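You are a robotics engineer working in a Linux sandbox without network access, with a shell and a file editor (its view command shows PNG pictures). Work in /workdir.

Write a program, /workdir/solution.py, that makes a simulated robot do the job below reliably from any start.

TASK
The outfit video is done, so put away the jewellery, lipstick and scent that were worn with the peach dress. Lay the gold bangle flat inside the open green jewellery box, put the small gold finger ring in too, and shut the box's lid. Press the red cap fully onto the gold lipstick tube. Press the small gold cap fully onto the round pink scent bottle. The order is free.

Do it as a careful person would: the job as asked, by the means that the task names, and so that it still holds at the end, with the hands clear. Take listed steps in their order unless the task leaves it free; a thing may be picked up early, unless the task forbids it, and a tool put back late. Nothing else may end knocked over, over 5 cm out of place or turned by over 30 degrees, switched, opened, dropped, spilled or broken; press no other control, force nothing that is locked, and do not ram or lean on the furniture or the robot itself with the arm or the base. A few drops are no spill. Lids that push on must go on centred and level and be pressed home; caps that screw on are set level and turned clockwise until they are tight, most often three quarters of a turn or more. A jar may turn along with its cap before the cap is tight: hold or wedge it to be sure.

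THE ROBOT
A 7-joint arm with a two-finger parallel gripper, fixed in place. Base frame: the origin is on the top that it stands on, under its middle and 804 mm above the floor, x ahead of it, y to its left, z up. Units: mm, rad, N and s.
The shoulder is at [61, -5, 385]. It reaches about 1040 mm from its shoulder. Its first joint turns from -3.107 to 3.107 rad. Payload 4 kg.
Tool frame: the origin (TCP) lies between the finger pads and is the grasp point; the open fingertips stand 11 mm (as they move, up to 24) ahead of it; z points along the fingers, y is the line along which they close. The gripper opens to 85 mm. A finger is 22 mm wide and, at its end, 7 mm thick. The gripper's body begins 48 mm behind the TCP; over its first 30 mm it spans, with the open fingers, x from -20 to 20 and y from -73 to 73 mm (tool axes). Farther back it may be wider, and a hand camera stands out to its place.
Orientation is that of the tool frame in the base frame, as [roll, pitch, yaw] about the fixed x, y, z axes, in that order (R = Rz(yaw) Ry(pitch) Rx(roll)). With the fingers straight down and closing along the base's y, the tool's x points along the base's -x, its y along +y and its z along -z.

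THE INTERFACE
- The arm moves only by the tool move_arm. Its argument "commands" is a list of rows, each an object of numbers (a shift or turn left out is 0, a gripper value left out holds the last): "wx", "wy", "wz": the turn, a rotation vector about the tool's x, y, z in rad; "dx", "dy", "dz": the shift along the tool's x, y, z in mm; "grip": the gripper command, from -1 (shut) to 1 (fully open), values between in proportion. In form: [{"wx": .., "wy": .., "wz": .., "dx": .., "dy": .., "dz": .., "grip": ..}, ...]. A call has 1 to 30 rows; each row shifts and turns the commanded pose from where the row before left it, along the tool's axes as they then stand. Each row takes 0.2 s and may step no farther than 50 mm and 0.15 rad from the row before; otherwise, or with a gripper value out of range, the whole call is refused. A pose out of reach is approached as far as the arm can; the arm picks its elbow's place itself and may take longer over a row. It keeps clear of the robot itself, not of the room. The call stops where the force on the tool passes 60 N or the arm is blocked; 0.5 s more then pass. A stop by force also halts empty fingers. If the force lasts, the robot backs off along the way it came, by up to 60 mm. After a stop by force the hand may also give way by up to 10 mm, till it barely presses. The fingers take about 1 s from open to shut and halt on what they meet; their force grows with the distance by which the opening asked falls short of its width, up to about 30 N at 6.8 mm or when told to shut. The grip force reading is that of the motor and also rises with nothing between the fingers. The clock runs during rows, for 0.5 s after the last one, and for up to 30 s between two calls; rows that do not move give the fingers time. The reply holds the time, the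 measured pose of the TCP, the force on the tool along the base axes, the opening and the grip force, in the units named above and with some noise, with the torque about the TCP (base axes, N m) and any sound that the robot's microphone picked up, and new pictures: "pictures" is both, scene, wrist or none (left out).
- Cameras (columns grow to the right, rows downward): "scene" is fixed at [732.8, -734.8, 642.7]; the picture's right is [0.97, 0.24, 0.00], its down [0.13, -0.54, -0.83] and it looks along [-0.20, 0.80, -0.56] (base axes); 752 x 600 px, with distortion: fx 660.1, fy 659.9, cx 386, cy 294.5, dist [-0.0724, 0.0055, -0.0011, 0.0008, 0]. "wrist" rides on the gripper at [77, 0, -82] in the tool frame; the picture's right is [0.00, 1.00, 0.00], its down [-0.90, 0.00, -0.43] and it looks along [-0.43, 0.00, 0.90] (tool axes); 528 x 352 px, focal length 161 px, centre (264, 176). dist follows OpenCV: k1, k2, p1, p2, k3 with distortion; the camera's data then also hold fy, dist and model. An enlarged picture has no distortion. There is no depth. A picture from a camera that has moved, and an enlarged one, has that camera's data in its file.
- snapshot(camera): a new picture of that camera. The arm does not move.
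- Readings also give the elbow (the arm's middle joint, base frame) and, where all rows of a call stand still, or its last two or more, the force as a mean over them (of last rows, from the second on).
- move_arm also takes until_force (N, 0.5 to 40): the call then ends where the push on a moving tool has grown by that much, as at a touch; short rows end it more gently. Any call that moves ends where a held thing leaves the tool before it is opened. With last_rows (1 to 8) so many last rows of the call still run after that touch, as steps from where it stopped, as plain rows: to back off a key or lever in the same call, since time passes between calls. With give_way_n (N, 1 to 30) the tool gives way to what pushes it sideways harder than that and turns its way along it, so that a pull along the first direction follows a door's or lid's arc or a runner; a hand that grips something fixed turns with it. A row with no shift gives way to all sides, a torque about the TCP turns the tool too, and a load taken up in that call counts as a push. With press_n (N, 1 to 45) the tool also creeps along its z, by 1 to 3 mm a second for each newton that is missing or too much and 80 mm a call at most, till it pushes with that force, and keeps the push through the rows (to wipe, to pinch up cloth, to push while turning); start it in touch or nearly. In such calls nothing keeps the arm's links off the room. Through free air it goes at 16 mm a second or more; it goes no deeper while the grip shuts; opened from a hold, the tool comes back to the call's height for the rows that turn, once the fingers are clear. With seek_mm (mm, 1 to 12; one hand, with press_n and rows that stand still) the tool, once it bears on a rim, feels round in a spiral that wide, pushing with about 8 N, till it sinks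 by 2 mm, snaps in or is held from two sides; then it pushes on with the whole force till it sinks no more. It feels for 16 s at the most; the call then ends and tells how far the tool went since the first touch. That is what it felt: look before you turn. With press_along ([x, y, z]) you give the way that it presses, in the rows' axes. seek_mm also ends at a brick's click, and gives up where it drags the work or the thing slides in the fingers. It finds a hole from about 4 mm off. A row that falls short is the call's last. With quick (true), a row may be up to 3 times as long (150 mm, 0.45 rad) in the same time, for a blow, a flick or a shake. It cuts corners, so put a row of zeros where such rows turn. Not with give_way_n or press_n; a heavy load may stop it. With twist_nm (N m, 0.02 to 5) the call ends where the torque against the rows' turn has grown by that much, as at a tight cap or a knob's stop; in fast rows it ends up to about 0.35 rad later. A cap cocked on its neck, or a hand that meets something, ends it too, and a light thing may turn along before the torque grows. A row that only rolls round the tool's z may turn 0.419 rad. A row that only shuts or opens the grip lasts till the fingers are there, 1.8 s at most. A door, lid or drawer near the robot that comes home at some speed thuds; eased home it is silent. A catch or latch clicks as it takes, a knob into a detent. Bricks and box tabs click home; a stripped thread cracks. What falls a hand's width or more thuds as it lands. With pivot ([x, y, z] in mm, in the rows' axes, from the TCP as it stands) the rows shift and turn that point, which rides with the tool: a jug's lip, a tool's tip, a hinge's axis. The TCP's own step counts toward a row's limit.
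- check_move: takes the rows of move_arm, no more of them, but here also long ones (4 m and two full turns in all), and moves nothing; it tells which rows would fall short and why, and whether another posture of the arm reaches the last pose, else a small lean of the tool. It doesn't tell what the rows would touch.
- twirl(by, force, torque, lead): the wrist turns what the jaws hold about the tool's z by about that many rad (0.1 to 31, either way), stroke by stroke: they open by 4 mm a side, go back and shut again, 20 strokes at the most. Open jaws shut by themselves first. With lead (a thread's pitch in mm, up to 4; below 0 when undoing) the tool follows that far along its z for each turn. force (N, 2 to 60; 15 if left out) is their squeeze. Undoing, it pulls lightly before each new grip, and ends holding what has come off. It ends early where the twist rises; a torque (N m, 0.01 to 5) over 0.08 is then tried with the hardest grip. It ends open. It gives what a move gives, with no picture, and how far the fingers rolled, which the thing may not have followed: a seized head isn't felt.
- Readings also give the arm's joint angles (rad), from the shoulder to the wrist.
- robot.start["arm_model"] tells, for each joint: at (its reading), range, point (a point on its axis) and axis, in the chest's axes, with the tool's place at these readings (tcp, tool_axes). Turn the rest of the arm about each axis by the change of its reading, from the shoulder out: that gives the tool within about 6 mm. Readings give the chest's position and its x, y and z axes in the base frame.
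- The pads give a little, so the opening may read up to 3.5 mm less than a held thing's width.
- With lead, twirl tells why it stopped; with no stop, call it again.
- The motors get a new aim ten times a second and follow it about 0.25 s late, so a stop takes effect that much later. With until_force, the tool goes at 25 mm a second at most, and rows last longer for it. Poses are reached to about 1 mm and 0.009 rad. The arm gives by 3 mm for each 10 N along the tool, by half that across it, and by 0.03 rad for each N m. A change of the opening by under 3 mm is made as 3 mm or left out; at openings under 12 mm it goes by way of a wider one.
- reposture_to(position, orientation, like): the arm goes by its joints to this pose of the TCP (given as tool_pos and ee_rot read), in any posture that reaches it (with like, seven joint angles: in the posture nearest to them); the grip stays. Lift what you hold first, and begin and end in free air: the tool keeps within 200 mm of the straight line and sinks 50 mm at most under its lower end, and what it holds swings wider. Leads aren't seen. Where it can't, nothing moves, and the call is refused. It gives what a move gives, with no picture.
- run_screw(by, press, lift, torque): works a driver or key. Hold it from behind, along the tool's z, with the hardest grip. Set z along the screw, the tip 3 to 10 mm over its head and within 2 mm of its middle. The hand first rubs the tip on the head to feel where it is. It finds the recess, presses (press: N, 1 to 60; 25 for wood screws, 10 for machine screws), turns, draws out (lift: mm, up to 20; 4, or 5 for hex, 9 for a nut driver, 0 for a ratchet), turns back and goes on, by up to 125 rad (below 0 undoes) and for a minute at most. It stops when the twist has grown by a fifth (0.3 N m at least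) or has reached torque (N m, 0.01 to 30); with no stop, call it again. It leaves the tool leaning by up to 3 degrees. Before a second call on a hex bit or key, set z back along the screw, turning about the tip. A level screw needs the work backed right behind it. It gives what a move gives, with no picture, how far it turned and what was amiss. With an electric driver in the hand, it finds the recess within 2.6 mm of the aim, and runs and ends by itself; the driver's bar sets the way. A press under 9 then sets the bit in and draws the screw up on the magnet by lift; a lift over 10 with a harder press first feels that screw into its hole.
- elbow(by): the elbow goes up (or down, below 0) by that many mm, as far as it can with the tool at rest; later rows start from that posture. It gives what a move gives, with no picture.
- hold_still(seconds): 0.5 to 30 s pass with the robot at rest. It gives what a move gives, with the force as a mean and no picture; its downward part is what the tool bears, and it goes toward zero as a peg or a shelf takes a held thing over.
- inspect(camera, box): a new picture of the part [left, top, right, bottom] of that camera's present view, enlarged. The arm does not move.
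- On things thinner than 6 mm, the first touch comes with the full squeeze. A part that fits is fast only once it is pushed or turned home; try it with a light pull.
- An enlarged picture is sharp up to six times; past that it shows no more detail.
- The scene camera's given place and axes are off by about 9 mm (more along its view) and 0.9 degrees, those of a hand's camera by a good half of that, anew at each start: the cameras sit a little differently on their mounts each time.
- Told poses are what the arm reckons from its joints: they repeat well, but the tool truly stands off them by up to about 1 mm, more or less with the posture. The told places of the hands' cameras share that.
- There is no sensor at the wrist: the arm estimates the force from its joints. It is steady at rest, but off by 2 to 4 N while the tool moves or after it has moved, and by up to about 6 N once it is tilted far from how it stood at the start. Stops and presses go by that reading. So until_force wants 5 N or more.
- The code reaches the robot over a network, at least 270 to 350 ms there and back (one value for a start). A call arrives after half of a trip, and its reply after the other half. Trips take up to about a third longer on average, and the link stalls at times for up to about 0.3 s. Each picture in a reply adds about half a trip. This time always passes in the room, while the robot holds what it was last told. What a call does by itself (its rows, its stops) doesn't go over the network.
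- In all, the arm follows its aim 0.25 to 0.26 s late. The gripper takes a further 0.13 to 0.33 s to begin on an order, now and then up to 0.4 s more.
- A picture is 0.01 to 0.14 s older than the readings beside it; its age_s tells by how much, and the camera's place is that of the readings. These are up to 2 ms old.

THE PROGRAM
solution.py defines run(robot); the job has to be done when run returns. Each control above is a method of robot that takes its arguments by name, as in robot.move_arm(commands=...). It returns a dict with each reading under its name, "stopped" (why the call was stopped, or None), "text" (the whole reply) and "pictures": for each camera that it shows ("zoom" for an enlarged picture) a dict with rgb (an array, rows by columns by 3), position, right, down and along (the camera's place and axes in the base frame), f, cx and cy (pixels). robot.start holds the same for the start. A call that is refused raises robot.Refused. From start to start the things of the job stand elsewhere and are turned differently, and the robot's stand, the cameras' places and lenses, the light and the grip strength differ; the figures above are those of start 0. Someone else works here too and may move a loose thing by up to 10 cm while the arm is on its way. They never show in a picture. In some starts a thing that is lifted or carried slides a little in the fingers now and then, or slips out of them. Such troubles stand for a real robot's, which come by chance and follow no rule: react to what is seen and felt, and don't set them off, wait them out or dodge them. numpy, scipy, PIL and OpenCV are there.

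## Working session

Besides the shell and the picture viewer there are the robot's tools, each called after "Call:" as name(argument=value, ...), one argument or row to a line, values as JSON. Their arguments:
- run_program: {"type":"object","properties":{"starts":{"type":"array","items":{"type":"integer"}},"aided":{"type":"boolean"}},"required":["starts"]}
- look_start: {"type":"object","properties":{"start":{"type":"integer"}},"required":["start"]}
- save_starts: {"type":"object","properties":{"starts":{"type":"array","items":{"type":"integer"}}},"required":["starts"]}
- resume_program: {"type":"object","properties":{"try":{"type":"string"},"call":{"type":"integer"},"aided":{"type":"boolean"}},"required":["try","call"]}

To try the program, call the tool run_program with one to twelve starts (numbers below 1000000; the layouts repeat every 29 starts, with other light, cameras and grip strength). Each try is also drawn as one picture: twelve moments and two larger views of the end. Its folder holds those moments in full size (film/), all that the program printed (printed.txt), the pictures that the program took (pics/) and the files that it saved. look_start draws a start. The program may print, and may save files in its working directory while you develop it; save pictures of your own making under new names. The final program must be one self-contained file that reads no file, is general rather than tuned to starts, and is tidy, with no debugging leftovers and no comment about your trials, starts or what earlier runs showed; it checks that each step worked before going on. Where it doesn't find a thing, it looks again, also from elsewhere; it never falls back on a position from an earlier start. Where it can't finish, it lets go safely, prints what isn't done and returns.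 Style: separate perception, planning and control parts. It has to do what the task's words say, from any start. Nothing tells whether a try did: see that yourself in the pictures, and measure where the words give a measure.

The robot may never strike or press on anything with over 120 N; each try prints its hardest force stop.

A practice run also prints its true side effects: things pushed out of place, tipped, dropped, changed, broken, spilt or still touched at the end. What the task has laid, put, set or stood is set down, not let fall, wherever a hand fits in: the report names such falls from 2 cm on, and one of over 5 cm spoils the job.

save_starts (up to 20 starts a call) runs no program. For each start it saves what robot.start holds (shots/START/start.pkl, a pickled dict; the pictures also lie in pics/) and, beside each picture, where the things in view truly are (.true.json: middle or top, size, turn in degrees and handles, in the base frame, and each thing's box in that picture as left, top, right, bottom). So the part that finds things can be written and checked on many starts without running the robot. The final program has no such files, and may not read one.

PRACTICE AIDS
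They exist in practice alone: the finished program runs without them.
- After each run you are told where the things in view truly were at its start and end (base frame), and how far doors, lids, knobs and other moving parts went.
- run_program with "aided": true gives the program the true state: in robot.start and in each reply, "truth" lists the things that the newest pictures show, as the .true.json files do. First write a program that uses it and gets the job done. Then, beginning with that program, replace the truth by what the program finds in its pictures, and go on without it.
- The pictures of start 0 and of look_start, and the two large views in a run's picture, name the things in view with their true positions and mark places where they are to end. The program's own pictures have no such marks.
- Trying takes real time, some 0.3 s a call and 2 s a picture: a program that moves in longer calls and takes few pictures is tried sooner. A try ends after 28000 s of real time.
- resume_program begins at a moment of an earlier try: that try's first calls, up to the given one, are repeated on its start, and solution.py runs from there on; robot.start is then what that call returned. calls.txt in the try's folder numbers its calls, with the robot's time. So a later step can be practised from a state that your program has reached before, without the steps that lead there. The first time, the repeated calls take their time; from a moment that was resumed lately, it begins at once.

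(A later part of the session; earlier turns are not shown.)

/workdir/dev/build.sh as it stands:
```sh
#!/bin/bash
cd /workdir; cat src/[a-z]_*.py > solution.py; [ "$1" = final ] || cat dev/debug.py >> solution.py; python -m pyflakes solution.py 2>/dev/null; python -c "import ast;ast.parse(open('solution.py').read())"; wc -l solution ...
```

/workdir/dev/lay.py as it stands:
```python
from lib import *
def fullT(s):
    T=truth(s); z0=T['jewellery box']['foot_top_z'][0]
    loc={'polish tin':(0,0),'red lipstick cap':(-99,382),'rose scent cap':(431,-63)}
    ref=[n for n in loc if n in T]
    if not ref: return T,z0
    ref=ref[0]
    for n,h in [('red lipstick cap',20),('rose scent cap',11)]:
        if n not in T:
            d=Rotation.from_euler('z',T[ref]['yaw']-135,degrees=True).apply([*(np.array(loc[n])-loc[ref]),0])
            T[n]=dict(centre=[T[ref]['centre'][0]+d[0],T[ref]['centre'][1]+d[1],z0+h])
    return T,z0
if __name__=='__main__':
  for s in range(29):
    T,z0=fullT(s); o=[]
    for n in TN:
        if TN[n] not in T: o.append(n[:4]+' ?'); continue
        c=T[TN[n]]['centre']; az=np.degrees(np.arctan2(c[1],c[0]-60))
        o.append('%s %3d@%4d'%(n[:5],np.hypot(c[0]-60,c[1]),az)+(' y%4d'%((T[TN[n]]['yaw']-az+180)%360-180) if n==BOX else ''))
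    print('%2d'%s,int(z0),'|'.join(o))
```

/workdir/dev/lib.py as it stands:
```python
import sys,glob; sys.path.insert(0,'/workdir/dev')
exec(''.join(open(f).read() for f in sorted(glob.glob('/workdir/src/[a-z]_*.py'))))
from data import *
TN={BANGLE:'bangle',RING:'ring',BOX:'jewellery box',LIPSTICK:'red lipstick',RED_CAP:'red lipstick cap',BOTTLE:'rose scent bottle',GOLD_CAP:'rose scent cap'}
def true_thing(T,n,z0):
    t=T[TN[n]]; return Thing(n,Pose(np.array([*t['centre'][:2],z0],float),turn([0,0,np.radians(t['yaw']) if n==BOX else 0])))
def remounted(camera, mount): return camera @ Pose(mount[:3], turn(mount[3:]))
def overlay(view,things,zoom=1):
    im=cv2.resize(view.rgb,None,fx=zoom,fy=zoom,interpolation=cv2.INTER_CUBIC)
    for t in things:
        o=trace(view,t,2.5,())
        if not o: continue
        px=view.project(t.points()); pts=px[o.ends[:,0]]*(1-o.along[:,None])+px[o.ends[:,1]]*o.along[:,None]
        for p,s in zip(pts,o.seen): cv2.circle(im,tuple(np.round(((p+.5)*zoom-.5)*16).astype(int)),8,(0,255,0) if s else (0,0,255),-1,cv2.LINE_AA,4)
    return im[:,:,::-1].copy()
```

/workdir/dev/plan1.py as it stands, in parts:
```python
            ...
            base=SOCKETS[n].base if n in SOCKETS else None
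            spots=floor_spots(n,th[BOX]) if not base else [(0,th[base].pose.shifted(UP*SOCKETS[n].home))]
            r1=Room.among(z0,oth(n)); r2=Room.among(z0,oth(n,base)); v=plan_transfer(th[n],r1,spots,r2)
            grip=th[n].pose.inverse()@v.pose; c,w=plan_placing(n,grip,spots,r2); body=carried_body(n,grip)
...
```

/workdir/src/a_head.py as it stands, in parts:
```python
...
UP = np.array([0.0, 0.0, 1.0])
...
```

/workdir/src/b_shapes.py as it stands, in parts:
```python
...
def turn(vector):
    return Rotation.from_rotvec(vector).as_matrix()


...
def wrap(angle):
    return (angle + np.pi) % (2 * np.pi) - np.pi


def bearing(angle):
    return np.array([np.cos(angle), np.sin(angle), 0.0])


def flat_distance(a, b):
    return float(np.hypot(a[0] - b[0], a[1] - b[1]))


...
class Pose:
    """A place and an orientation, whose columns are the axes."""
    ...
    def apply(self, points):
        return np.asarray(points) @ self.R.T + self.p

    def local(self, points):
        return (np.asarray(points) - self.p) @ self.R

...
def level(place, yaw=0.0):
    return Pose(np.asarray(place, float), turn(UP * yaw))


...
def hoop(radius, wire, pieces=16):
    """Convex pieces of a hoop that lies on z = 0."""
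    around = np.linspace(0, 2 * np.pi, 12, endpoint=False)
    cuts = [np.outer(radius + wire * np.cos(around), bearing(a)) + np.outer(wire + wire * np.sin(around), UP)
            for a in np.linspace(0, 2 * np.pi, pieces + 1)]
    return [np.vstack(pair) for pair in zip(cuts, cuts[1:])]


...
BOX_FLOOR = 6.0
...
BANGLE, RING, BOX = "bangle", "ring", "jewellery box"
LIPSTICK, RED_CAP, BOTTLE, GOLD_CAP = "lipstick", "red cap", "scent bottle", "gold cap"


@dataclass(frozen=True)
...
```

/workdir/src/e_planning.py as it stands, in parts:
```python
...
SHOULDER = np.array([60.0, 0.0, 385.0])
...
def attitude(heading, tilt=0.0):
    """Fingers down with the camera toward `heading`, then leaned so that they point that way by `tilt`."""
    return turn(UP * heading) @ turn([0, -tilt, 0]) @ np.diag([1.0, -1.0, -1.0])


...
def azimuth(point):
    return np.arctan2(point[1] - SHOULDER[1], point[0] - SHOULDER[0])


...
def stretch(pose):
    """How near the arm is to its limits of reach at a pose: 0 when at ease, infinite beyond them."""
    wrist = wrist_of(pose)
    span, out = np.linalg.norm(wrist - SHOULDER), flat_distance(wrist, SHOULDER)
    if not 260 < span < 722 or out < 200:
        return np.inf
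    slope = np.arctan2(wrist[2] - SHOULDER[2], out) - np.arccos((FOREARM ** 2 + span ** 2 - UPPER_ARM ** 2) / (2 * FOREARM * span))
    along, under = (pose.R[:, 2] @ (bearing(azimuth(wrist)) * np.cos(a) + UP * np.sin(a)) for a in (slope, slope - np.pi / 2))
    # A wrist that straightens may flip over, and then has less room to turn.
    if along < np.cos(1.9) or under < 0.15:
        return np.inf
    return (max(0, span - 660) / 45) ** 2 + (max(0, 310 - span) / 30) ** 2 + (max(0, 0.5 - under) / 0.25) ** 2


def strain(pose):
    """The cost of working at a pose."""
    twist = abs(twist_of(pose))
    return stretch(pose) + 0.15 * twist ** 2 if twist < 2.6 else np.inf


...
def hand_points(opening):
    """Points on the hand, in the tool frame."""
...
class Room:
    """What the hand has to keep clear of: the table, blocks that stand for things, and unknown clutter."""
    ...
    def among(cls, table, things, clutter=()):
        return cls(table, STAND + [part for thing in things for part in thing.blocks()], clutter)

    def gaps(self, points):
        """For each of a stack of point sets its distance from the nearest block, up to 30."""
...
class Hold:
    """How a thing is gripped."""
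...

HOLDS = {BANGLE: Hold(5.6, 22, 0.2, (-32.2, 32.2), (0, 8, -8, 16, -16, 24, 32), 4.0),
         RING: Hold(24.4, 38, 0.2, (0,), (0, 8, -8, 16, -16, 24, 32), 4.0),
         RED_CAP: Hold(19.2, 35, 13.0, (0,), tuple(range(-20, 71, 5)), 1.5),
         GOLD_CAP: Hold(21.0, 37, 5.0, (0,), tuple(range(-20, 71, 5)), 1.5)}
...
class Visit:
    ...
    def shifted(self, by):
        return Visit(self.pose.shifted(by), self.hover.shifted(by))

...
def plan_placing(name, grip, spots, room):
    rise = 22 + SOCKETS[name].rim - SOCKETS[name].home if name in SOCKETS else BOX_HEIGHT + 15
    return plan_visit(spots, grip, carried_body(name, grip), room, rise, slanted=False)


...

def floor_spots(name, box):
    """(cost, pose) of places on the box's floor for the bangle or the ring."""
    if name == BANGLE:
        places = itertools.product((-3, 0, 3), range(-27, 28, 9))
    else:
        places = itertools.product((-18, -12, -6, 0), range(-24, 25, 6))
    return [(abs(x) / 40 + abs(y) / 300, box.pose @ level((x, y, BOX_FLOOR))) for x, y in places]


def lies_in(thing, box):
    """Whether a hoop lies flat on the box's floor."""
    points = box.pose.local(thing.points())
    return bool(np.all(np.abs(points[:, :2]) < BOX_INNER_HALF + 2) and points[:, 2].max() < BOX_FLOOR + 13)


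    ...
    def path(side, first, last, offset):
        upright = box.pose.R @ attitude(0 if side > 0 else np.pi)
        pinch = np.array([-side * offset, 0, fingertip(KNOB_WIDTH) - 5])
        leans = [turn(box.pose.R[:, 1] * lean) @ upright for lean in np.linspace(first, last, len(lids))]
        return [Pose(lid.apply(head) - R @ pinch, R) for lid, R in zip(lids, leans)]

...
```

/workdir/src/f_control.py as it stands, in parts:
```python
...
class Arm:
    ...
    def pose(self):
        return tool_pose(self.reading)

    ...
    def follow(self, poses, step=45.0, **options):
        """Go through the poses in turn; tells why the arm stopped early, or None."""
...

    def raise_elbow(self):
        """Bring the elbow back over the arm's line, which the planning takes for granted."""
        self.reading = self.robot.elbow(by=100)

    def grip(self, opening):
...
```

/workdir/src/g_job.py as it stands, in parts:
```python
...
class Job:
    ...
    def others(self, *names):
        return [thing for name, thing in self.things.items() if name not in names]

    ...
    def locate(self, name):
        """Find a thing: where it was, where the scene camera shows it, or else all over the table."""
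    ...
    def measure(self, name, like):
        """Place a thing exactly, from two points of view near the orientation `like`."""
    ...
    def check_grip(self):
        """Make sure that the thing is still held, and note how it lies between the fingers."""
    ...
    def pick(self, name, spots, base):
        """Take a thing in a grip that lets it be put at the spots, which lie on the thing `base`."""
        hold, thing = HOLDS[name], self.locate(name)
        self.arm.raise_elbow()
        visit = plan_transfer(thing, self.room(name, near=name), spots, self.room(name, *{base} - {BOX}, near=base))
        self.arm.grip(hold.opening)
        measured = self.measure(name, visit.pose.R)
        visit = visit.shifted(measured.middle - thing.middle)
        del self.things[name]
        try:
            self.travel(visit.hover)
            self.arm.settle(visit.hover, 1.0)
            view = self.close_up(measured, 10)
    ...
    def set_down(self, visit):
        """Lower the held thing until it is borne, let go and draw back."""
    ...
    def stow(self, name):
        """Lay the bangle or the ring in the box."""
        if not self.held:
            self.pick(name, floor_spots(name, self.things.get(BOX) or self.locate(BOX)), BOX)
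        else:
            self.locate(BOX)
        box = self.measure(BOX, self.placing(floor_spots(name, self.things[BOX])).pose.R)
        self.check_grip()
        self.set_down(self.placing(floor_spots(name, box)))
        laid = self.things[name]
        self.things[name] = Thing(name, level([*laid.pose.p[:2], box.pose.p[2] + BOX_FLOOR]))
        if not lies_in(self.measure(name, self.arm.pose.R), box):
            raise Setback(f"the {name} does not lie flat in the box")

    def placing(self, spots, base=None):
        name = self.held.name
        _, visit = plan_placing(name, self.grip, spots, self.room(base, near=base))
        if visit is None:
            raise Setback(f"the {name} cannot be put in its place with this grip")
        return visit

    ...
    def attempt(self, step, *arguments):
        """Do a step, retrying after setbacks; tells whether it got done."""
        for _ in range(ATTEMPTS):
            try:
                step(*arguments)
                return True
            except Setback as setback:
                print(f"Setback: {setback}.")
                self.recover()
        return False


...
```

```bash
cd /workdir && python - <<'E'
def sub(f,a,b,n=1):
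    s=open(f).read(); assert s.count(a)>=1,(f,a); open(f,'w').write(s.replace(a,b,n))
sub('src/e_planning.py','''    return stretch(pose) + 0.15 * twist ** 2 if twist < 2.6 else np.inf''','''    return stretch(pose) + 0.15 * twist ** 2 + 4 * max(0, twist - 2.55) if twist < 2.88 else np.inf''')
sub('src/e_planning.py','''def floor_spots(name, box):
    """(cost, pose) of places on the box's floor for the bangle or the ring."""
    if name == BANGLE:
        places = itertools.product((-3, 0, 3), range(-27, 28, 9))
    else:
        places = itertools.product((-18, -12, -6, 0), range(-24, 25, 6))
    return [(abs(x) / 40 + abs(y) / 300, box.pose @ level((x, y, BOX_FLOOR))) for x, y in places]
''','''def floor_spots(box, other=None):
    """(cost, pose) of places on the box's floor; best in the middle, or round or within the `other` hoop."""
    if other is None:
        options = [(abs(x) / 40 + abs(y) / 60, x, y) for x in (-4, 0) for y in range(-21, 22, 7)]
    else:
        centre = np.clip(box.pose.local(other.middle)[:2], (-8, -20), (4, 20))
        options = [(np.hypot(x, y) / 4, *(centre + (x, y))) for x in (-8, -4, 0) for y in (-8, -4, 0, 4, 8)]
    return [(cost, box.pose @ level((x, y, BOX_FLOOR))) for cost, x, y in options]
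''')
sub('dev/plan1.py',"floor_spots(n,th[BOX])","floor_spots(th[BOX],th[BANGLE] if n==RING else None)")
sub('dev/plan1.py',"r2=Room.among(z0,oth(n,base))","r2=Room.among(z0,oth(n,base,*([BANGLE] if n==RING else [])))")
E
dev/build.sh; export OMP_NUM_THREADS=1; (timeout 500 python dev/plan1.py "range(0,29,2)" > /tmp/p1 2>&1 & timeout 500 python dev/plan1.py "range(1,29,2)" > /tmp/p2 2>&1; wait); sort -n /tmp/p1 /tmp/p2 | cut -c1-115
```

```text
1493 solution.py
 0 bang -0.1/ 0 g30 > -2.0/ 0 g10[  0 -21] | ring  0.0/ 0 g30 > -2.3/ 0 g 6[  0 -16] | lid  0.6/25 0.9/ 0 | red   0
 1 bang  0.1/ 0 g30 >  0.4/ 0 g10[  0 -21] | ring  0.1/ 8 g30 > -0.4/ 8 g 5[  0 -20] | lid  0.1/ 0 0.1/ 0 | red  -0
 2 bang -0.0/ 0 g30 > -1.6/ 0 g10[  0 -21] | ring  0.0/ 0 g30 > -1.9/ 0 g 6[  0 -16] | lid  0.8/25 1.3/ 0 | red   0
 3 bang  0.3/15 g30 > -1.0/15 g10[ 0 21] | ring -0.0/15 g30 > -0.7/15 g 4[ 0 20] | lid  1.0/25 2.0/17 | red  -0.1/2
 4 bang -2.2/15 g17 >  0.6/15 g10[  0 -21] | ring  1.0/ 8 g16 >  0.3/ 8 g 5[  0 -20] | lid  1.3/25 0.9/ 0 | red  -0
 5 bang -0.1/ 0 g30 > -2.2/ 0 g10[  0 -21] | ring -0.1/ 0 g30 > -2.5/ 0 g 6[  0 -16] | lid  0.5/ 8 0.7/ 0 | red   0
 6 bang -0.5/ 0 g30 > -1.8/ 0 g10[  0 -21] | ring  0.1/ 0 g23 > -2.1/ 0 g 6[  0 -16] | lid  0.7/25 1.1/ 0 | red   0
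 7 bang  0.1/ 0 g30 > -2.2/ 0 g10[  0 -21] | ring -0.0/ 0 g30 > -2.4/ 0 g 6[  0 -16] | lid  0.5/25 0.7/ 8 | red  -0
 8 bang -1.0/ 0 g30 > -0.2/ 0 g10[ 0 21] | ring  0.0/ 8 g30 >  0.6/ 7 g 5[ 0 20] | lid  0.1/ 8 0.1/ 0 | red   0.0/3
 9 bang -2.1/ 8 g30 > -0.7/ 8 g10[  0 -14] | ring -0.1/ 8 g30 > -1.2/ 8 g 8[  0 -14] | lid  1.6/25 2.2/ 0 | red  -0
10 bang -1.1/ 0 g30 > -1.2/ 0 g10[  0 -21] | ring -0.1/ 0 g19 > -1.4/ 0 g 6[  0 -16] | lid  1.2/25 1.8/ 0 | red  -0
11 bang  0.7/ 8 g30 > -0.0/ 8 g10[ 0 14] | ring -1.7/15 g26 >  0.5/15 g10[ 0 14] | lid  0.4/ 0 0.3/ 0 1s
12 bang  1.2/ 0 g30 >  1.4/ 0 g10[ 0 21] | ring -0.1/ 0 g30 >  1.7/ 0 g 6[ 0 16] | lid -1.0/25-1.6/ 0 | red   0.0/2
13 bang  0.1/ 0 g30 >  0.1/ 0 g10[  0 -21] | ring  2.2/15 g30 > -0.4/15 g 6[  0 -20] | lid -0.3/ 8-0.2/ 0 | red   0
14 bang  0.1/23 g21 > -2.2/23 g 6[ -4 -14] | ring  1.0/ 0 g22 >  1.1/ 0 g 8[ -4 -14] | lid  1.5/25 1.1/ 0 | red  -0
15 bang -0.4/ 8 g19 >  0.8/ 8 g10[ 0 14] | ring -0.8/15 g 3 >  1.3/15 g10[ 0 14] | lid -1.6/25-2.0/ 0 | red   0.0/3
16 bang  0.2/ 8 g30 >  2.6/ 7 g 3[-4 -7] | ring -1.3/ 7 g30 >  2.4/ 7 g 6[-12  -7] | lid -0.5/25-0.8/ 8 | red  -0.1
17 bang  0.5/ 0 g30 >  1.6/ 0 g10[ 0 21] | ring -0.1/ 0 g30 >  1.9/ 0 g 6[ 0 16] | lid -0.9/25-1.3/ 0 | red  -0.0/1
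18 bang  2.5/15 g30 > -1.5/15 g 6[-4 14] | ring  0.1/ 8 g30 > -1.6/ 8 g 4[-4 14] | lid  0.6/25 0.9/ 8 | red  -0.4/2
19 bang -0.1/ 0 g30 >  2.0/ 0 g 9[  0 -14] | ring  0.1/ 8 g30 >  1.2/ 8 g 7[  0 -14] | lid -0.9/25-1.4/ 0 | red   0
20 bangle FAIL the hand cannot take the bangle as it lies | ring FAIL the hand cannot take the ring as it lies | li
21 bang  0.1/ 8 g30 > -2.6/ 7 g 3[ -4 -21] | ring -1.7/ 8 g30 > -2.3/ 8 g 1[ -8 -20] | lid  0.2/25 0.4/ 8 | red   0
22 bang  1.0/ 0 g30 >  2.6/ 0 g10[ 0 21] | ring  1.1/ 0 g18 >  2.3/ 0 g 2[ 0 20] | lid -0.2/25-0.3/ 0 | red   0.0/2
23 bang  2.2/15 g30 > -0.4/15 g10[ 0 21] | ring -1.2/ 7 g30 > -0.1/ 7 g 5[ 0 20] | lid -0.9/ 8-0.7/ 0 | red   0.1/ 
24 bang -1.4/ 0 g30 > -2.7/ 0 g10[  0 -21] | ring  0.1/ 0 g12 > -2.4/ 0 g 2[  0 -20] | lid  0.2/17 0.2/ 0 | red   0
25 bang  0.1/ 8 g21 >  0.5/ 8 g10[ 0 14] | ring  0.0/15 g29 >  1.0/15 g10[ 0 14] | lid  1.2/ 8 0.8/ 0 | red   0.1/1
26 bang -0.1/ 8 g30 >  0.5/ 8 g10[ 0 14] | ring  0.3/15 g22 >  1.0/15 g10[ 0 14] | lid  1.2/ 8 0.8/ 0 | red   0.1/1
27 bang -1.2/ 0 g30 > -0.3/ 0 g10[  0 -21] | ring -0.0/ 8 g30 > -1.0/ 7 g 5[  0 -20] | lid -0.8/ 8-0.5/ 0 | red  -0
28 bang -0.0/ 8 g30 >  2.6/ 8 g 2[0 7] | ring  0.1/ 8 g30 >  2.6/ 8 g 1[-8  7] | lid -0.1/25-0.1/ 8 2s
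```

```bash
cd /workdir && sed -i 's|abs(x) / 40 + abs(y) / 60, x, y) for x in (-4, 0) for y in range(-21, 22, 7)|abs(x) / 40 + abs(y) / 25, x, y) for x in (-4, 0) for y in range(-21, 22, 7)|' src/e_planning.py && cat > /tmp/q.py <<'E'
import sys; sys.path.insert(0,'dev')
from lay import *
for s in (16,20,21,22,28,24):
    T,z0=fullT(s); th={n:true_thing(T,n,z0) for n in TN if TN[n] in T}
    b=th[BOX]; yaw=np.arctan2(b.pose.R[1,0],b.pose.R[0,0])
    print(s,b.pose.p,'r %.0f'%flat_distance(b.pose.p,SHOULDER),'hinge dir rel az %.2f'%wrap(yaw-azimuth(b.pose.p)))
    room=Room.among(z0,[t for n,t in th.items() if n!=RING])
    for tw in (2.0,2.3,2.6,2.8,3.0,3.14,-3.0,-2.8,-2.6,-2.3,-2.0,1.57,-1.57):
        R=attitude(azimuth(b.pose.p)+tw); p=Pose(b.pose.apply([0,0,30]),R)
        print('   tw',tw,'stretch %.2f %.2f'%(stretch(p),stretch(p.shifted(UP*65))),'gap %.1f'%room.gaps(p.apply(hand_points(32))),end=';')
    print()
E
python /tmp/q.py
```

```text
16 [400. -10.  -4.] r 340 hinge dir rel az -0.83
   tw 2.0 stretch inf 1.25 gap 3.0;   tw 2.3 stretch inf 1.25 gap 5.9;   tw 2.6 stretch inf 1.25 gap 3.0;   tw 2.8 stretch inf 1.25 gap 3.8;   tw 3.0 stretch inf 1.25 gap 3.6;   tw 3.14 stretch inf 1.25 gap 0.0;   tw -3.0 stretch inf 1.25 gap 0.0;   tw -2.8 stretch inf 1.25 gap 0.0;   tw -2.6 stretch inf 1.25 gap 0.0;   tw -2.3 stretch inf 1.25 gap 0.0;   tw -2.0 stretch inf 1.25 gap 0.0;   tw 1.57 stretch inf 1.25 gap 1.3;   tw -1.57 stretch inf 1.25 gap 0.0;
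20 [333.  97.  -4.] r 290 hinge dir rel az 0.62
   tw 2.0 stretch inf inf gap 0.0;   tw 2.3 stretch inf inf gap 0.0;   tw 2.6 stretch inf inf gap 0.0;   tw 2.8 stretch inf inf gap 0.0;   tw 3.0 stretch inf inf gap 0.8;   tw 3.14 stretch inf inf gap 5.7;   tw -3.0 stretch inf inf gap 3.7;   tw -2.8 stretch inf inf gap 3.1;   tw -2.6 stretch inf inf gap 4.9;   tw -2.3 stretch inf inf gap 3.3;   tw -2.0 stretch inf inf gap 4.3;   tw 1.57 stretch inf inf gap 0.0;   tw -1.57 stretch inf inf gap 0.0;
21 [368. 110.  -4.] r 327 hinge dir rel az 0.39
   tw 2.0 stretch inf 1.56 gap 0.0;   tw 2.3 stretch inf 1.56 gap 0.0;   tw 2.6 stretch inf 1.56 gap 0.0;   tw 2.8 stretch inf 1.56 gap 1.8;   tw 3.0 stretch inf 1.56 gap 4.4;   tw 3.14 stretch inf 1.56 gap 3.1;   tw -3.0 stretch inf 1.56 gap 3.2;   tw -2.8 stretch inf 1.56 gap 5.3;   tw -2.6 stretch inf 1.56 gap 3.9;   tw -2.3 stretch inf 1.56 gap 3.5;   tw -2.0 stretch inf 1.56 gap 1.1;   tw 1.57 stretch inf 1.56 gap 0.0;   tw -1.57 stretch inf 1.56 gap 0.0;
22 [511. -35.   0.] r 452 hinge dir rel az -0.29
   tw 2.0 stretch 0.32 0.00 gap 0.0;   tw 2.3 stretch 0.32 0.00 gap 4.6;   tw 2.6 stretch 0.32 0.00 gap 3.1;   tw 2.8 stretch 0.32 0.00 gap 5.2;   tw 3.0 stretch 0.32 0.00 gap 3.9;   tw 3.14 stretch 0.32 0.00 gap 3.0;   tw -3.0 stretch 0.32 0.00 gap 3.4;   tw -2.8 stretch 0.32 0.00 gap 5.7;   tw -2.6 stretch 0.32 0.00 gap 0.0;   tw -2.3 stretch 0.32 0.00 gap 0.0;   tw -2.0 stretch 0.32 0.00 gap 0.0;   tw 1.57 stretch 0.32 0.00 gap 0.0;   tw -1.57 stretch 0.32 0.00 gap 0.0;
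28 [383.  66.  -4.] r 330 hinge dir rel az -0.10
   tw 2.0 stretch inf 1.50 gap 0.0;   tw 2.3 stretch inf 1.50 gap 1.3;   tw 2.6 stretch inf 1.50 gap 3.5;   tw 2.8 stretch inf 1.50 gap 3.2;   tw 3.0 stretch inf 1.50 gap 5.4;   tw 3.14 stretch inf 1.50 gap 4.6;   tw -3.0 stretch inf 1.50 gap 3.2;   tw -2.8 stretch inf 1.50 gap 3.4;   tw -2.6 stretch inf 1.50 gap 5.4;   tw -2.3 stretch inf 1.50 gap 0.0;   tw -2.0 stretch inf 1.50 gap 0.0;   tw 1.57 stretch inf 1.50 gap 0.0;   tw -1.57 stretch inf 1.50 gap 0.0;
24 [520.  51.  -4.] r 463 hinge dir rel az 0.22
   tw 2.0 stretch 0.24 0.00 gap 0.0;   tw 2.3 stretch 0.24 0.00 gap 0.0;   tw 2.6 stretch 0.24 0.00 gap 0.7;   tw 2.8 stretch 0.24 0.00 gap 4.8;   tw 3.0 stretch 0.24 0.00 gap 3.0;   tw 3.14 stretch 0.24 0.00 gap 3.3;   tw -3.0 stretch 0.24 0.00 gap 4.8;   tw -2.8 stretch 0.24 0.00 gap 4.3;   tw -2.6 stretch 0.24 0.00 gap 3.0;   tw -2.3 stretch 0.24 0.00 gap 5.8;   tw -2.0 stretch 0.24 0.00 gap 0.0;   tw 1.57 stretch 0.24 0.00 gap 0.0;   tw -1.57 stretch 0.24 0.00 gap 0.0;
```

```bash
cd /workdir && python - <<'E'
def sub(f,a,b,n=1):
    s=open(f).read(); assert s.count(a)>=1,(f,a); open(f,'w').write(s.replace(a,b,n))
sub('src/e_planning.py','''    # A wrist that straightens may flip over, and then has less room to turn.
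    if along < np.cos(1.9) or under < 0.15:
        return np.inf
    return (max(0, span - 660) / 45) ** 2 + (max(0, 310 - span) / 30) ** 2 + (max(0, 0.5 - under) / 0.25) ** 2
''','''    if along < np.cos(1.9):
        return np.inf
    # A wrist that straightens may flip over, and then has less room to turn.
    return (max(0, span - 660) / 45) ** 2 + (max(0, 300 - span) / 30) ** 2 + 2.5 * max(0, 0.45 - under)
''')
sub('src/e_planning.py','''(0, 8, -8, 16, -16, 24, 32), 4.0),
         RING: Hold(24.4, 38, 0.2, (0,), (0, 8, -8, 16, -16, 24, 32), 4.0),''','''(0, 8, -8, 16, -16, 24, 32), 10.0),
         RING: Hold(24.4, 38, 0.2, (0,), (0, 8, -8, 16, -16, 24, 32), 15.0),''')
sub('src/f_control.py','''    def raise_elbow(self):
        """Bring the elbow back over the arm's line, which the planning takes for granted."""
        self.reading = self.robot.elbow(by=100)
''','''    def unwind(self):
        """Go high up and into the posture that the planning takes for granted: elbow up, wrist not flipped."""
        joints = self.reading["joint angles"]
        if abs(joints[2]) < 0.5 and abs(joints[4]) < 0.7 and joints[5] > 0:
            return
        self.follow([self.pose.shifted(UP * max(0, 340 - self.pose.p[2]))])
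        angle = float(np.clip(azimuth(self.pose.p), -0.4, 1.3))
        place = SHOULDER * [1, 1, 0] + 480 * bearing(angle) + UP * 360
        self.reading = self.robot.reposture_to(position=place.tolist(), orientation=[np.pi, 0.0, angle],
                                               like=[angle, 0.45, 0.0, 1.45, 0.0, 1.25, 0.0])
''')
sub('src/g_job.py','''        hold, thing = HOLDS[name], self.locate(name)
        self.arm.raise_elbow()
''','''        hold, thing = HOLDS[name], self.locate(name)
''')
sub('src/g_job.py','''            try:
                step(*arguments)
''','''            try:
                self.arm.unwind()
                step(*arguments)
''')
sub('src/g_job.py','''        if not self.held:
            self.pick(name, floor_spots(name, self.things.get(BOX) or self.locate(BOX)), BOX)
        else:
            self.locate(BOX)
        box = self.measure(BOX, self.placing(floor_spots(name, self.things[BOX])).pose.R)
        self.check_grip()
        self.set_down(self.placing(floor_spots(name, box)))
''','''        def spots():
            box = self.things.get(BOX) or self.locate(BOX)
            return floor_spots(box, next((hoop for hoop in self.others(name) if hoop.name in HOOPS and lies_in(hoop, box)), None))

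        if not self.held:
            self.pick(name, spots(), BOX)
        else:
            self.locate(BOX)
        box = self.measure(BOX, self.placing(spots(), BOX).pose.R)
        self.check_grip()
        self.set_down(self.placing(spots(), BOX))
''')
sub('src/g_job.py','''    def placing(self, spots, base=None):
        name = self.held.name
        _, visit = plan_placing(name, self.grip, spots, self.room(base, near=base))
''','''    def room_at(self, base, name):
        """The room for putting a thing on `base`; hoops in the box are too low to be in the way."""
        return self.room(name, *(HOOPS if base == BOX else [base]), near=base)

    def placing(self, spots, base):
        name = self.held.name
        _, visit = plan_placing(name, self.grip, spots, self.room_at(base, name))
''')
sub('src/g_job.py',"self.room(name, *{base} - {BOX}, near=base))","self.room_at(base, name))")
sub('src/b_shapes.py','''"scent bottle", "gold cap"
''','''"scent bottle", "gold cap"
HOOPS = (BANGLE, RING)
''')
E
dev/build.sh; export OMP_NUM_THREADS=1; (timeout 500 python dev/plan1.py "range(0,29,2)" > /tmp/p1 2>&1 & timeout 500 python dev/plan1.py "range(1,29,2)" > /tmp/p2 2>&1; wait); sort -n /tmp/p1 /tmp/p2 | cut -c1-185
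```

```text
1509 solution.py
 0 bang -0.1/ 0 g30 > -2.1/ 0 g 9[  0 -14] | ring  0.0/ 0 g30 > -2.3/ 0 g 6[  0 -14] | lid  0.6/25 0.9/ 0 | red   0.1/15 g27 > -0.0/15 g30 | gold -0.3/24 g12 > -0.4/24 g30 1s
 1 bang  0.1/ 0 g30 >  0.4/ 0 g 9[  0 -14] | ring  0.1/ 0 g30 >  0.1/ 0 g 6[  0 -14] | lid  0.1/ 0 0.1/ 0 | red  -0.1/15 g30 >  0.1/15 g30 | gold -1.0/34 g30 >  0.0/34 g30 1s
 2 bang -0.0/ 0 g30 > -1.6/ 0 g 9[  0 -14] | ring  0.0/ 0 g30 > -1.9/ 0 g 6[  0 -14] | lid  0.8/25 1.3/ 0 | red   0.1/15 g18 > -0.1/15 g16 | gold -0.6/34 g11 >  0.9/34 g30 1s
 3 bang  0.1/ 0 g30 > -1.7/ 0 g 9[ 0 14] | ring -0.0/ 0 g28 > -1.5/ 0 g 6[ 0 14] | lid  1.0/25 1.8/ 0 | red  -0.1/20 g14 >  0.0/20 g30 | gold -1.3/45 g30 >  0.1/45 g30 1s
 4 bang  1.4/ 0 g22 >  0.6/ 0 g 9[ 0 14] | ring  0.6/ 0 g17 >  0.9/ 0 g 6[ 0 14] | lid  1.3/25 0.9/ 0 | red  -0.2/ 9 g17 > -0.0/ 9 g30 | gold -0.4/34 g30 >  0.1/34 g30 2s
 5 bang -0.1/ 0 g30 > -2.2/ 0 g 9[  0 -14] | ring -0.1/ 0 g30 > -2.5/ 0 g 6[  0 -14] | lid  0.5/ 8 0.7/ 0 | red   0.1/15 g28 > -0.1/15 g30 | gold  0.0/24 g 8 >  0.4/24 g30 1s
 6 bang -0.5/ 0 g30 > -1.8/ 0 g 9[  0 -14] | ring  0.1/ 0 g23 > -2.1/ 0 g 6[  0 -14] | lid  0.7/25 1.1/ 0 | red   0.1/15 g30 > -0.1/15 g30 | gold -0.0/29 g30 > -0.1/29 g30 1s
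 7 bang  0.1/ 0 g30 > -2.2/ 0 g 9[  0 -14] | ring -0.0/ 0 g30 > -2.4/ 0 g 6[  0 -14] | lid  0.5/25 0.7/ 8 | red  -0.1/15 g30 > -0.0/15 g24 | gold  1.0/29 g30 > -0.1/29 g30 2s
 8 bang -0.5/ 0 g30 > -0.2/ 0 g 9[ 0 14] | ring  0.0/ 0 g30 >  0.1/ 0 g 6[ 0 14] | lid  0.2/17 0.1/ 0 | red   0.0/45 g30 > -0.1/45 g30 | gold  0.0/20 g30 > -0.0/20 g30 1s
 9 bang  1.3/ 0 g30 > -1.3/ 0 g 9[ 0 14] | ring -0.1/ 0 g30 > -1.0/ 0 g 6[ 0 14] | lid  1.6/25 2.2/ 0 | red  -0.0/15 g30 > -0.0/15 g30 | gold  0.1/34 g30 > -0.1/34 g30 1s
10 bang -1.1/ 0 g30 > -1.2/ 0 g 9[  0 -14] | ring -0.1/ 0 g19 > -1.4/ 0 g 6[  0 -14] | lid  1.2/25 1.8/ 0 | red  -0.0/15 g30 >  0.1/15 g30 | gold -0.3/39 g14 >  0.1/39 g30 1s
11 bang  0.1/ 0 g30 >  0.6/ 0 g 9[  0 -14] | ring -0.0/ 0 g30 >  0.3/ 0 g 6[  0 -14] | lid  0.4/ 0 0.3/ 0 1s
12 bang  1.2/ 0 g30 >  1.4/ 0 g 9[ 0 14] | ring -0.1/ 0 g30 >  1.7/ 0 g 6[ 0 14] | lid -1.0/25-1.6/ 0 | red   0.0/20 g30 >  0.0/20 g14 | gold  1.1/50 g30 >  0.1/50 g30 2s
13 bang  0.1/ 0 g30 >  0.1/ 0 g 9[  0 -14] | ring -0.1/ 0 g30 > -0.2/ 0 g 6[  0 -14] | lid -0.3/ 8-0.2/ 0 | red   0.1/15 g30 > -0.0/15 g30 | gold  0.7/34 g30 > -0.1/34 g30 1s
14 bang  2.5/15 g24 >  1.0/15 g10[ 0 21] | ring  1.0/ 0 g22 >  1.1/ 0 g 6[ 0 16] | lid  1.5/25 1.1/ 0 | red  -0.1/20 g30 >  0.0/20 g30 | gold  0.1/15 g30 > -0.1/15 g30 2s
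15 bang -0.6/ 0 g25 >  0.9/ 0 g 9[ 0 14] | ring -0.8/15 g 3 >  1.3/15 g10[ 0 14] | lid -1.6/25-2.0/ 0 | red   0.0/45 g30 >  1.3/45 g30 | gold  0.0/20 g30 > -0.0/20 g30 2s
16 bang  0.1/ 0 g30 >  2.1/ 0 g 9[ 0 14] | ring -0.1/ 0 g30 >  2.3/ 0 g 6[ 0 14] | lid -0.5/25-0.8/ 8 | red  -0.1/20 g30 > -0.1/20 g30 | gold  0.1/15 g30 > -0.0/15 g30 2s
17 bang  0.5/ 0 g30 >  1.6/ 0 g 9[ 0 14] | ring -0.1/ 0 g30 >  1.9/ 0 g 6[ 0 14] | lid -0.9/25-1.3/ 0 | red  -0.1/ 9 g30 > -0.1/ 9 g30 | gold  0.0/39 g30 >  0.9/39 g30 2s
18 bang -2.4/ 8 g30 > -1.9/ 8 g10[  0 -14] | ring  0.1/ 0 g30 > -2.2/ 0 g 6[  0 -14] | lid  0.6/25 0.9/ 8 | red  -0.4/20 g12 >  0.0/20 g30 | gold  0.5/34 g30 > -0.3/34 g30 2s
19 bang  0.3/ 0 g23 >  1.5/ 0 g 9[ 0 14] | ring  0.1/ 0 g30 >  1.8/ 0 g 6[ 0 14] | lid -0.9/25-1.4/ 0 | red   0.9/20 g20 >  0.0/20 g30 | gold  0.0/24 g30 > -1.4/24 g30 2s
20 bang  0.3/ 0 g30 > -2.3/ 0 g10[  0 -21] | ring -0.0/ 0 g30 > -2.5/ 0 g 6[  0 -16] | lid  0.3/25 0.6/ 8 | red   0.1/20 g14 > -0.4/20 g15 | gold  0.1/15 g21 > -0.1/15 g30 2s
21 bang  0.1/ 0 g30 > -2.5/ 0 g 9[  0 -14] | ring -0.1/ 0 g30 > -2.2/ 0 g 4[  0 -14] | lid  0.2/25 0.4/ 8 | red   1.1/20 g14 > -0.0/20 g30 | gold -0.9/39 g30 >  0.0/39 g30 3s
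22 bang  1.0/ 0 g30 >  2.6/ 0 g10[ 0 21] | ring  1.1/ 0 g18 >  2.3/ 0 g 2[ 0 20] | lid -0.2/17-0.3/ 0 | red   0.0/20 g30 > -0.0/20 g29 | gold  0.9/50 g30 >  0.0/50 g30 3s
23 bang -1.4/ 0 g30 > -0.4/ 0 g 9[  0 -14] | ring  0.0/ 0 g30 > -0.7/ 0 g 6[  0 -14] | lid -0.9/ 8-0.7/ 0 | red   0.1/ 9 g30 > -0.1/ 9 g30 | gold -0.0/29 g30 >  1.4/29 g30 2s
24 bang -1.4/ 0 g30 > -2.7/ 0 g 9[  0 -14] | ring  0.1/ 0 g12 > -2.4/ 0 g 4[  0 -14] | lid  0.2/17 0.2/ 0 | red   0.1/15 g30 >  0.0/15 g30 | gold -0.6/34 g30 >  0.2/34 g30 3s
25 bang -0.1/ 0 g23 >  1.1/ 0 g 9[  0 -14] | ring  0.0/ 0 g30 >  0.8/ 0 g 6[  0 -14] | lid -1.6/25-2.3/ 0 | red   0.1/15 g30 >  0.1/15 g23 | gold  0.0/24 g30 >  1.4/24 g30 1s
26 bang  0.1/ 0 g30 >  1.1/ 0 g 9[  0 -14] | ring  0.3/ 0 g16 >  0.8/ 0 g 6[  0 -14] | lid  1.2/ 8 0.8/ 0 | red   0.1/15 g30 >  0.0/15 g30 | gold  0.7/39 g30 >  0.1/39 g30 1s
27 bang  1.1/ 0 g30 > -0.8/ 0 g 9[ 0 14] | ring -0.0/ 0 g30 > -0.5/ 0 g 6[ 0 14] | lid -0.8/ 8-0.5/ 0 | red  -0.1/ 9 g30 >  0.1/ 9 g30 | gold -0.3/39 g22 > -0.5/39 g30 1s
28 bang -0.0/ 0 g30 >  2.8/ 0 g 9[ 0 14] | ring  0.1/ 0 g30 >  2.5/ 0 g 4[ 0 14] | lid -0.1/25-0.1/ 8 3s
```

Call:
run_program(
  starts=[20,12,1,28],
  aided=true,
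)

```text
start 20: the program ran to its end; ended at 422 s after 247 calls; force stops 0; side effects: ring was dropped, not set down; ring was let fall 13 cm into its place; picture: runs/010_start20/film.png
truly, at the start (base frame, mm): bangle middle [531.0, -136.0, -1.0], turned -82.0 degrees; jewellery box top [333.0, 97.0, 2.0], turned 55.0 degrees; ring middle [586.0, -281.0, -2.0], turned -15.0 degrees; jewellery box middle [333.0, 97.0, 21.0], turned 55.0 degrees; jewellery box lid middle [373.0, 154.0, 105.0], turned to 100.0 degrees (shut 0.0, open 100.0); red lipstick middle [167.0, 242.0, 28.0], turned 20.0 degrees; rose scent bottle middle [717.0, -327.0, 31.0], turned -77.0 degrees; polish lid middle [339.0, -170.0, 11.0], turned 135.0 degrees; polish tin middle [339.0, -170.0, 4.0], turned 135.0 degrees; polish dauber middle [283.0, -99.0, 33.0], turned 135.0 degrees; rose scent cap middle [771.0, -233.0, 7.0], turned 135.0 degrees; shoe brush middle [230.0, -194.0, 16.0], turned 140.0 degrees
truly, at the end (base frame, mm): bangle middle [344.0, 89.0, 5.0], turned 170.0 degrees; ring middle [413.0, 73.0, 48.0], turned -76.0 degrees; jewellery box middle [334.0, 97.0, 21.0], turned 55.0 degrees; jewellery box lid middle [333.0, 95.0, 61.0], turned to 9.2 degrees (shut 0.0, open 100.0); red lipstick middle [165.0, 241.0, 28.0], turned 20.0 degrees; rose scent bottle middle [717.0, -327.0, 31.0], turned -77.0 degrees; rose scent cap middle [717.0, -327.0, 63.0], turned 90.0 degrees; right yoke tassel cord middle [662.0, -626.0, 1.0]; right neck tassel cord middle [629.0, -694.0, 1.0]; polish lid middle [339.0, -170.0, 11.0], turned 135.0 degrees; polish tin middle [339.0, -170.0, 4.0], turned 135.0 degrees; left neck tassel cord middle [592.0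, -716.0, 1.0]
truly, parts that move: jewellery box lid turns from 0 (shut) to 100 (open) degrees: 100 at the start, 9.2 to 100 on the way, 9.2 at the end; third bench drawer slides from 0 (shut) to 340 (open) mm: -0 at the start, -0 to -0 on the way, -0 at the end
Setback: the arm stopped: stopped in row 16: the held thing left the tool; the commanded pose is now the measured one.
Setback: the hand cannot take the ring as it lies.
Setback: the hand cannot take the ring as it lies.
Setback: the hand cannot take the ring as it lies.
Setback: the hand cannot take the ring as it lies.
Setback: the lid is not shut.
Not done: the ring is not in the box.

start 12: the program ran to its end; ended at 408 s after 234 calls; force stops 0; side effects: none; picture: runs/010_start12/film.png
truly, at the start (base frame, mm): bangle middle [672.0, 397.0, 3.0], turned -96.0 degrees; jewellery box top [371.0, 370.0, 6.0], turned -35.0 degrees; ring middle [648.0, 216.0, 2.0], turned -66.0 degrees; jewellery box middle [371.0, 370.0, 25.0], turned -35.0 degrees; jewellery box lid middle [428.0, 330.0, 109.0], turned to 100.0 degrees (shut 0.0, open 100.0); red lipstick middle [189.0, 213.0, 32.0], turned 59.0 degrees; rose scent bottle middle [920.0, 421.0, 35.0], turned -178.0 degrees; red lipstick cap middle [70.0, 320.0, 20.0], turned 180.0 degrees
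truly, at the end (base frame, mm): jewellery box middle [373.0, 369.0, 25.0], turned -35.0 degrees; jewellery box lid middle [370.0, 371.0, 56.0], turned to -0.0 degrees (shut 0.0, open 100.0); red lipstick middle [189.0, 213.0, 32.0], turned 59.0 degrees; rose scent bottle middle [922.0, 421.0, 35.0], turned -179.0 degrees; rose scent cap middle [922.0, 421.0, 67.0], turned 133.0 degrees; second bench drawer middle [893.0, 242.0, -127.0], slid to 0.0 (shut 0.0, open 340.0); right yoke tassel cord middle [961.0, 25.0, 5.0]
truly, parts that move: jewellery box lid turns from 0 (shut) to 100 (open) degrees: 100 at the start, -0 to 100 on the way, -0 at the end; second bench drawer slides from 0 (shut) to 340 (open) mm: 0 at the start, 0 to 0 on the way, 0 at the end; third bench drawer slides from 0 (shut) to 340 (open) mm: -0 at the start, -0 to -0 on the way, -0 at the end; fourth bench drawer slides from 0 (shut) to 340 (open) mm: 0 at the start, 0 to 0 on the way, 0 at the end
Setback: the arm stopped: stopped in row 7: the held thing left the tool; the commanded pose is now the measured one.
All done.

start 1: the program ran to its end; ended at 407 s after 241 calls; force stops 0; side effects: none; picture: runs/010_start1/film.png
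truly, at the start (base frame, mm): bangle middle [536.0, 410.0, -1.0], turned -122.0 degrees; jewellery box top [333.0, 341.0, 2.0], turned -122.0 degrees; ring middle [484.0, 188.0, -2.0], turned 117.0 degrees; jewellery box middle [333.0, 341.0, 21.0], turned -122.0 degrees; jewellery box lid middle [296.0, 282.0, 105.0], turned to 100.0 degrees (shut 0.0, open 100.0); red lipstick middle [291.0, 190.0, 28.0], turned 135.0 degrees; rose scent bottle middle [830.0, 419.0, 31.0], turned -76.0 degrees; red lipstick cap middle [20.0, 320.0, 16.0], turned 180.0 degrees; polish dauber middle [270.0, 130.0, 33.0], turned 180.0 degrees; polish lid middle [360.0, 120.0, 11.0], turned 180.0 degrees; polish tin middle [360.0, 120.0, 4.0], turned 180.0 degrees; third bench drawer middle [338.0, 242.0, -131.0], slid to -0.0 (shut 0.0, open 340.0); shoe brush middle [300.0, 25.0, 16.0], turned -175.0 degrees
truly, at the end (base frame, mm): jewellery box middle [332.0, 340.0, 21.0], turned -122.0 degrees; jewellery box lid middle [334.0, 343.0, 52.0], turned to -0.0 degrees (shut 0.0, open 100.0); red lipstick middle [291.0, 190.0, 28.0], turned 135.0 degrees; rose scent bottle middle [830.0, 419.0, 31.0], turned -76.0 degrees; rose scent cap middle [830.0, 419.0, 63.0], turned 135.0 degrees; second bench drawer middle [843.0, 242.0, -131.0], slid to 0.0 (shut 0.0, open 340.0); right yoke tassel cord middle [911.0, 25.0, 1.0]
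truly, parts that move: jewellery box lid turns from 0 (shut) to 100 (open) degrees: 100 at the start, -0 to 100 on the way, -0 at the end; third bench drawer slides from 0 (shut) to 340 (open) mm: -0 at the start, -0 to -0 on the way, -0 at the end; second bench drawer slides from 0 (shut) to 340 (open) mm: 0 at the start, 0 to 0 on the way, 0 at the end; fourth bench drawer slides from 0 (shut) to 340 (open) mm: 0 at the start, 0 to 0 on the way, 0 at the end
All done.

start 28: the program ran to its end; ended at 370 s after 226 calls; force stops 0; side effects: none; picture: runs/010_start28/film.png
truly, at the start (base frame, mm): bangle middle [672.0, -175.0, -1.0], turned -77.0 degrees; jewellery box top [383.0, 66.0, 2.0], turned 6.0 degrees; ring middle [665.0, -57.0, -2.0], turned -58.0 degrees; jewellery box middle [383.0, 66.0, 21.0], turned 6.0 degrees; jewellery box lid middle [452.0, 73.0, 105.0], turned to 100.0 degrees (shut 0.0, open 100.0); red lipstick middle [339.0, 279.0, 28.0], turned 150.0 degrees; rose scent bottle middle [757.0, -330.0, 31.0], turned 166.0 degrees; boot lace end middle [209.0, -412.0, 177.0]; boot lace end middle [154.0, -357.0, 177.0]; boot lace end middle [135.0, -331.0, 177.0]; boot lace end middle [79.0, -275.0, 177.0]; laced boot middle [192.0, -377.0, 114.0], turned -135.0 degrees; glass spray middle [42.0, -339.0, 553.0], turned 135.0 degrees; shoe brush middle [301.0, -194.0, 16.0], turned 140.0 degrees; polish lid middle [410.0, -170.0, 11.0], turned 135.0 degrees; laced boot middle [114.0, -292.0, 114.0], turned -135.0 degrees
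truly, at the end (base frame, mm): jewellery box middle [385.0, 64.0, 21.0], turned 6.0 degrees; jewellery box lid middle [381.0, 64.0, 52.0], turned to -0.0 degrees (shut 0.0, open 100.0); red lipstick middle [340.0, 279.0, 28.0], turned 150.0 degrees; rose scent bottle middle [758.0, -330.0, 31.0], turned 166.0 degrees; rose scent cap middle [758.0, -330.0, 63.0], turned 121.0 degrees; right yoke tassel cord middle [733.0, -626.0, 1.0]; right neck tassel cord middle [700.0, -694.0, 1.0]; left neck tassel cord middle [663.0, -716.0, 1.0]
truly, parts that move: jewellery box lid turns from 0 (shut) to 100 (open) degrees: 100 at the start, -0 to 100 on the way, -0 at the end
All done.
```

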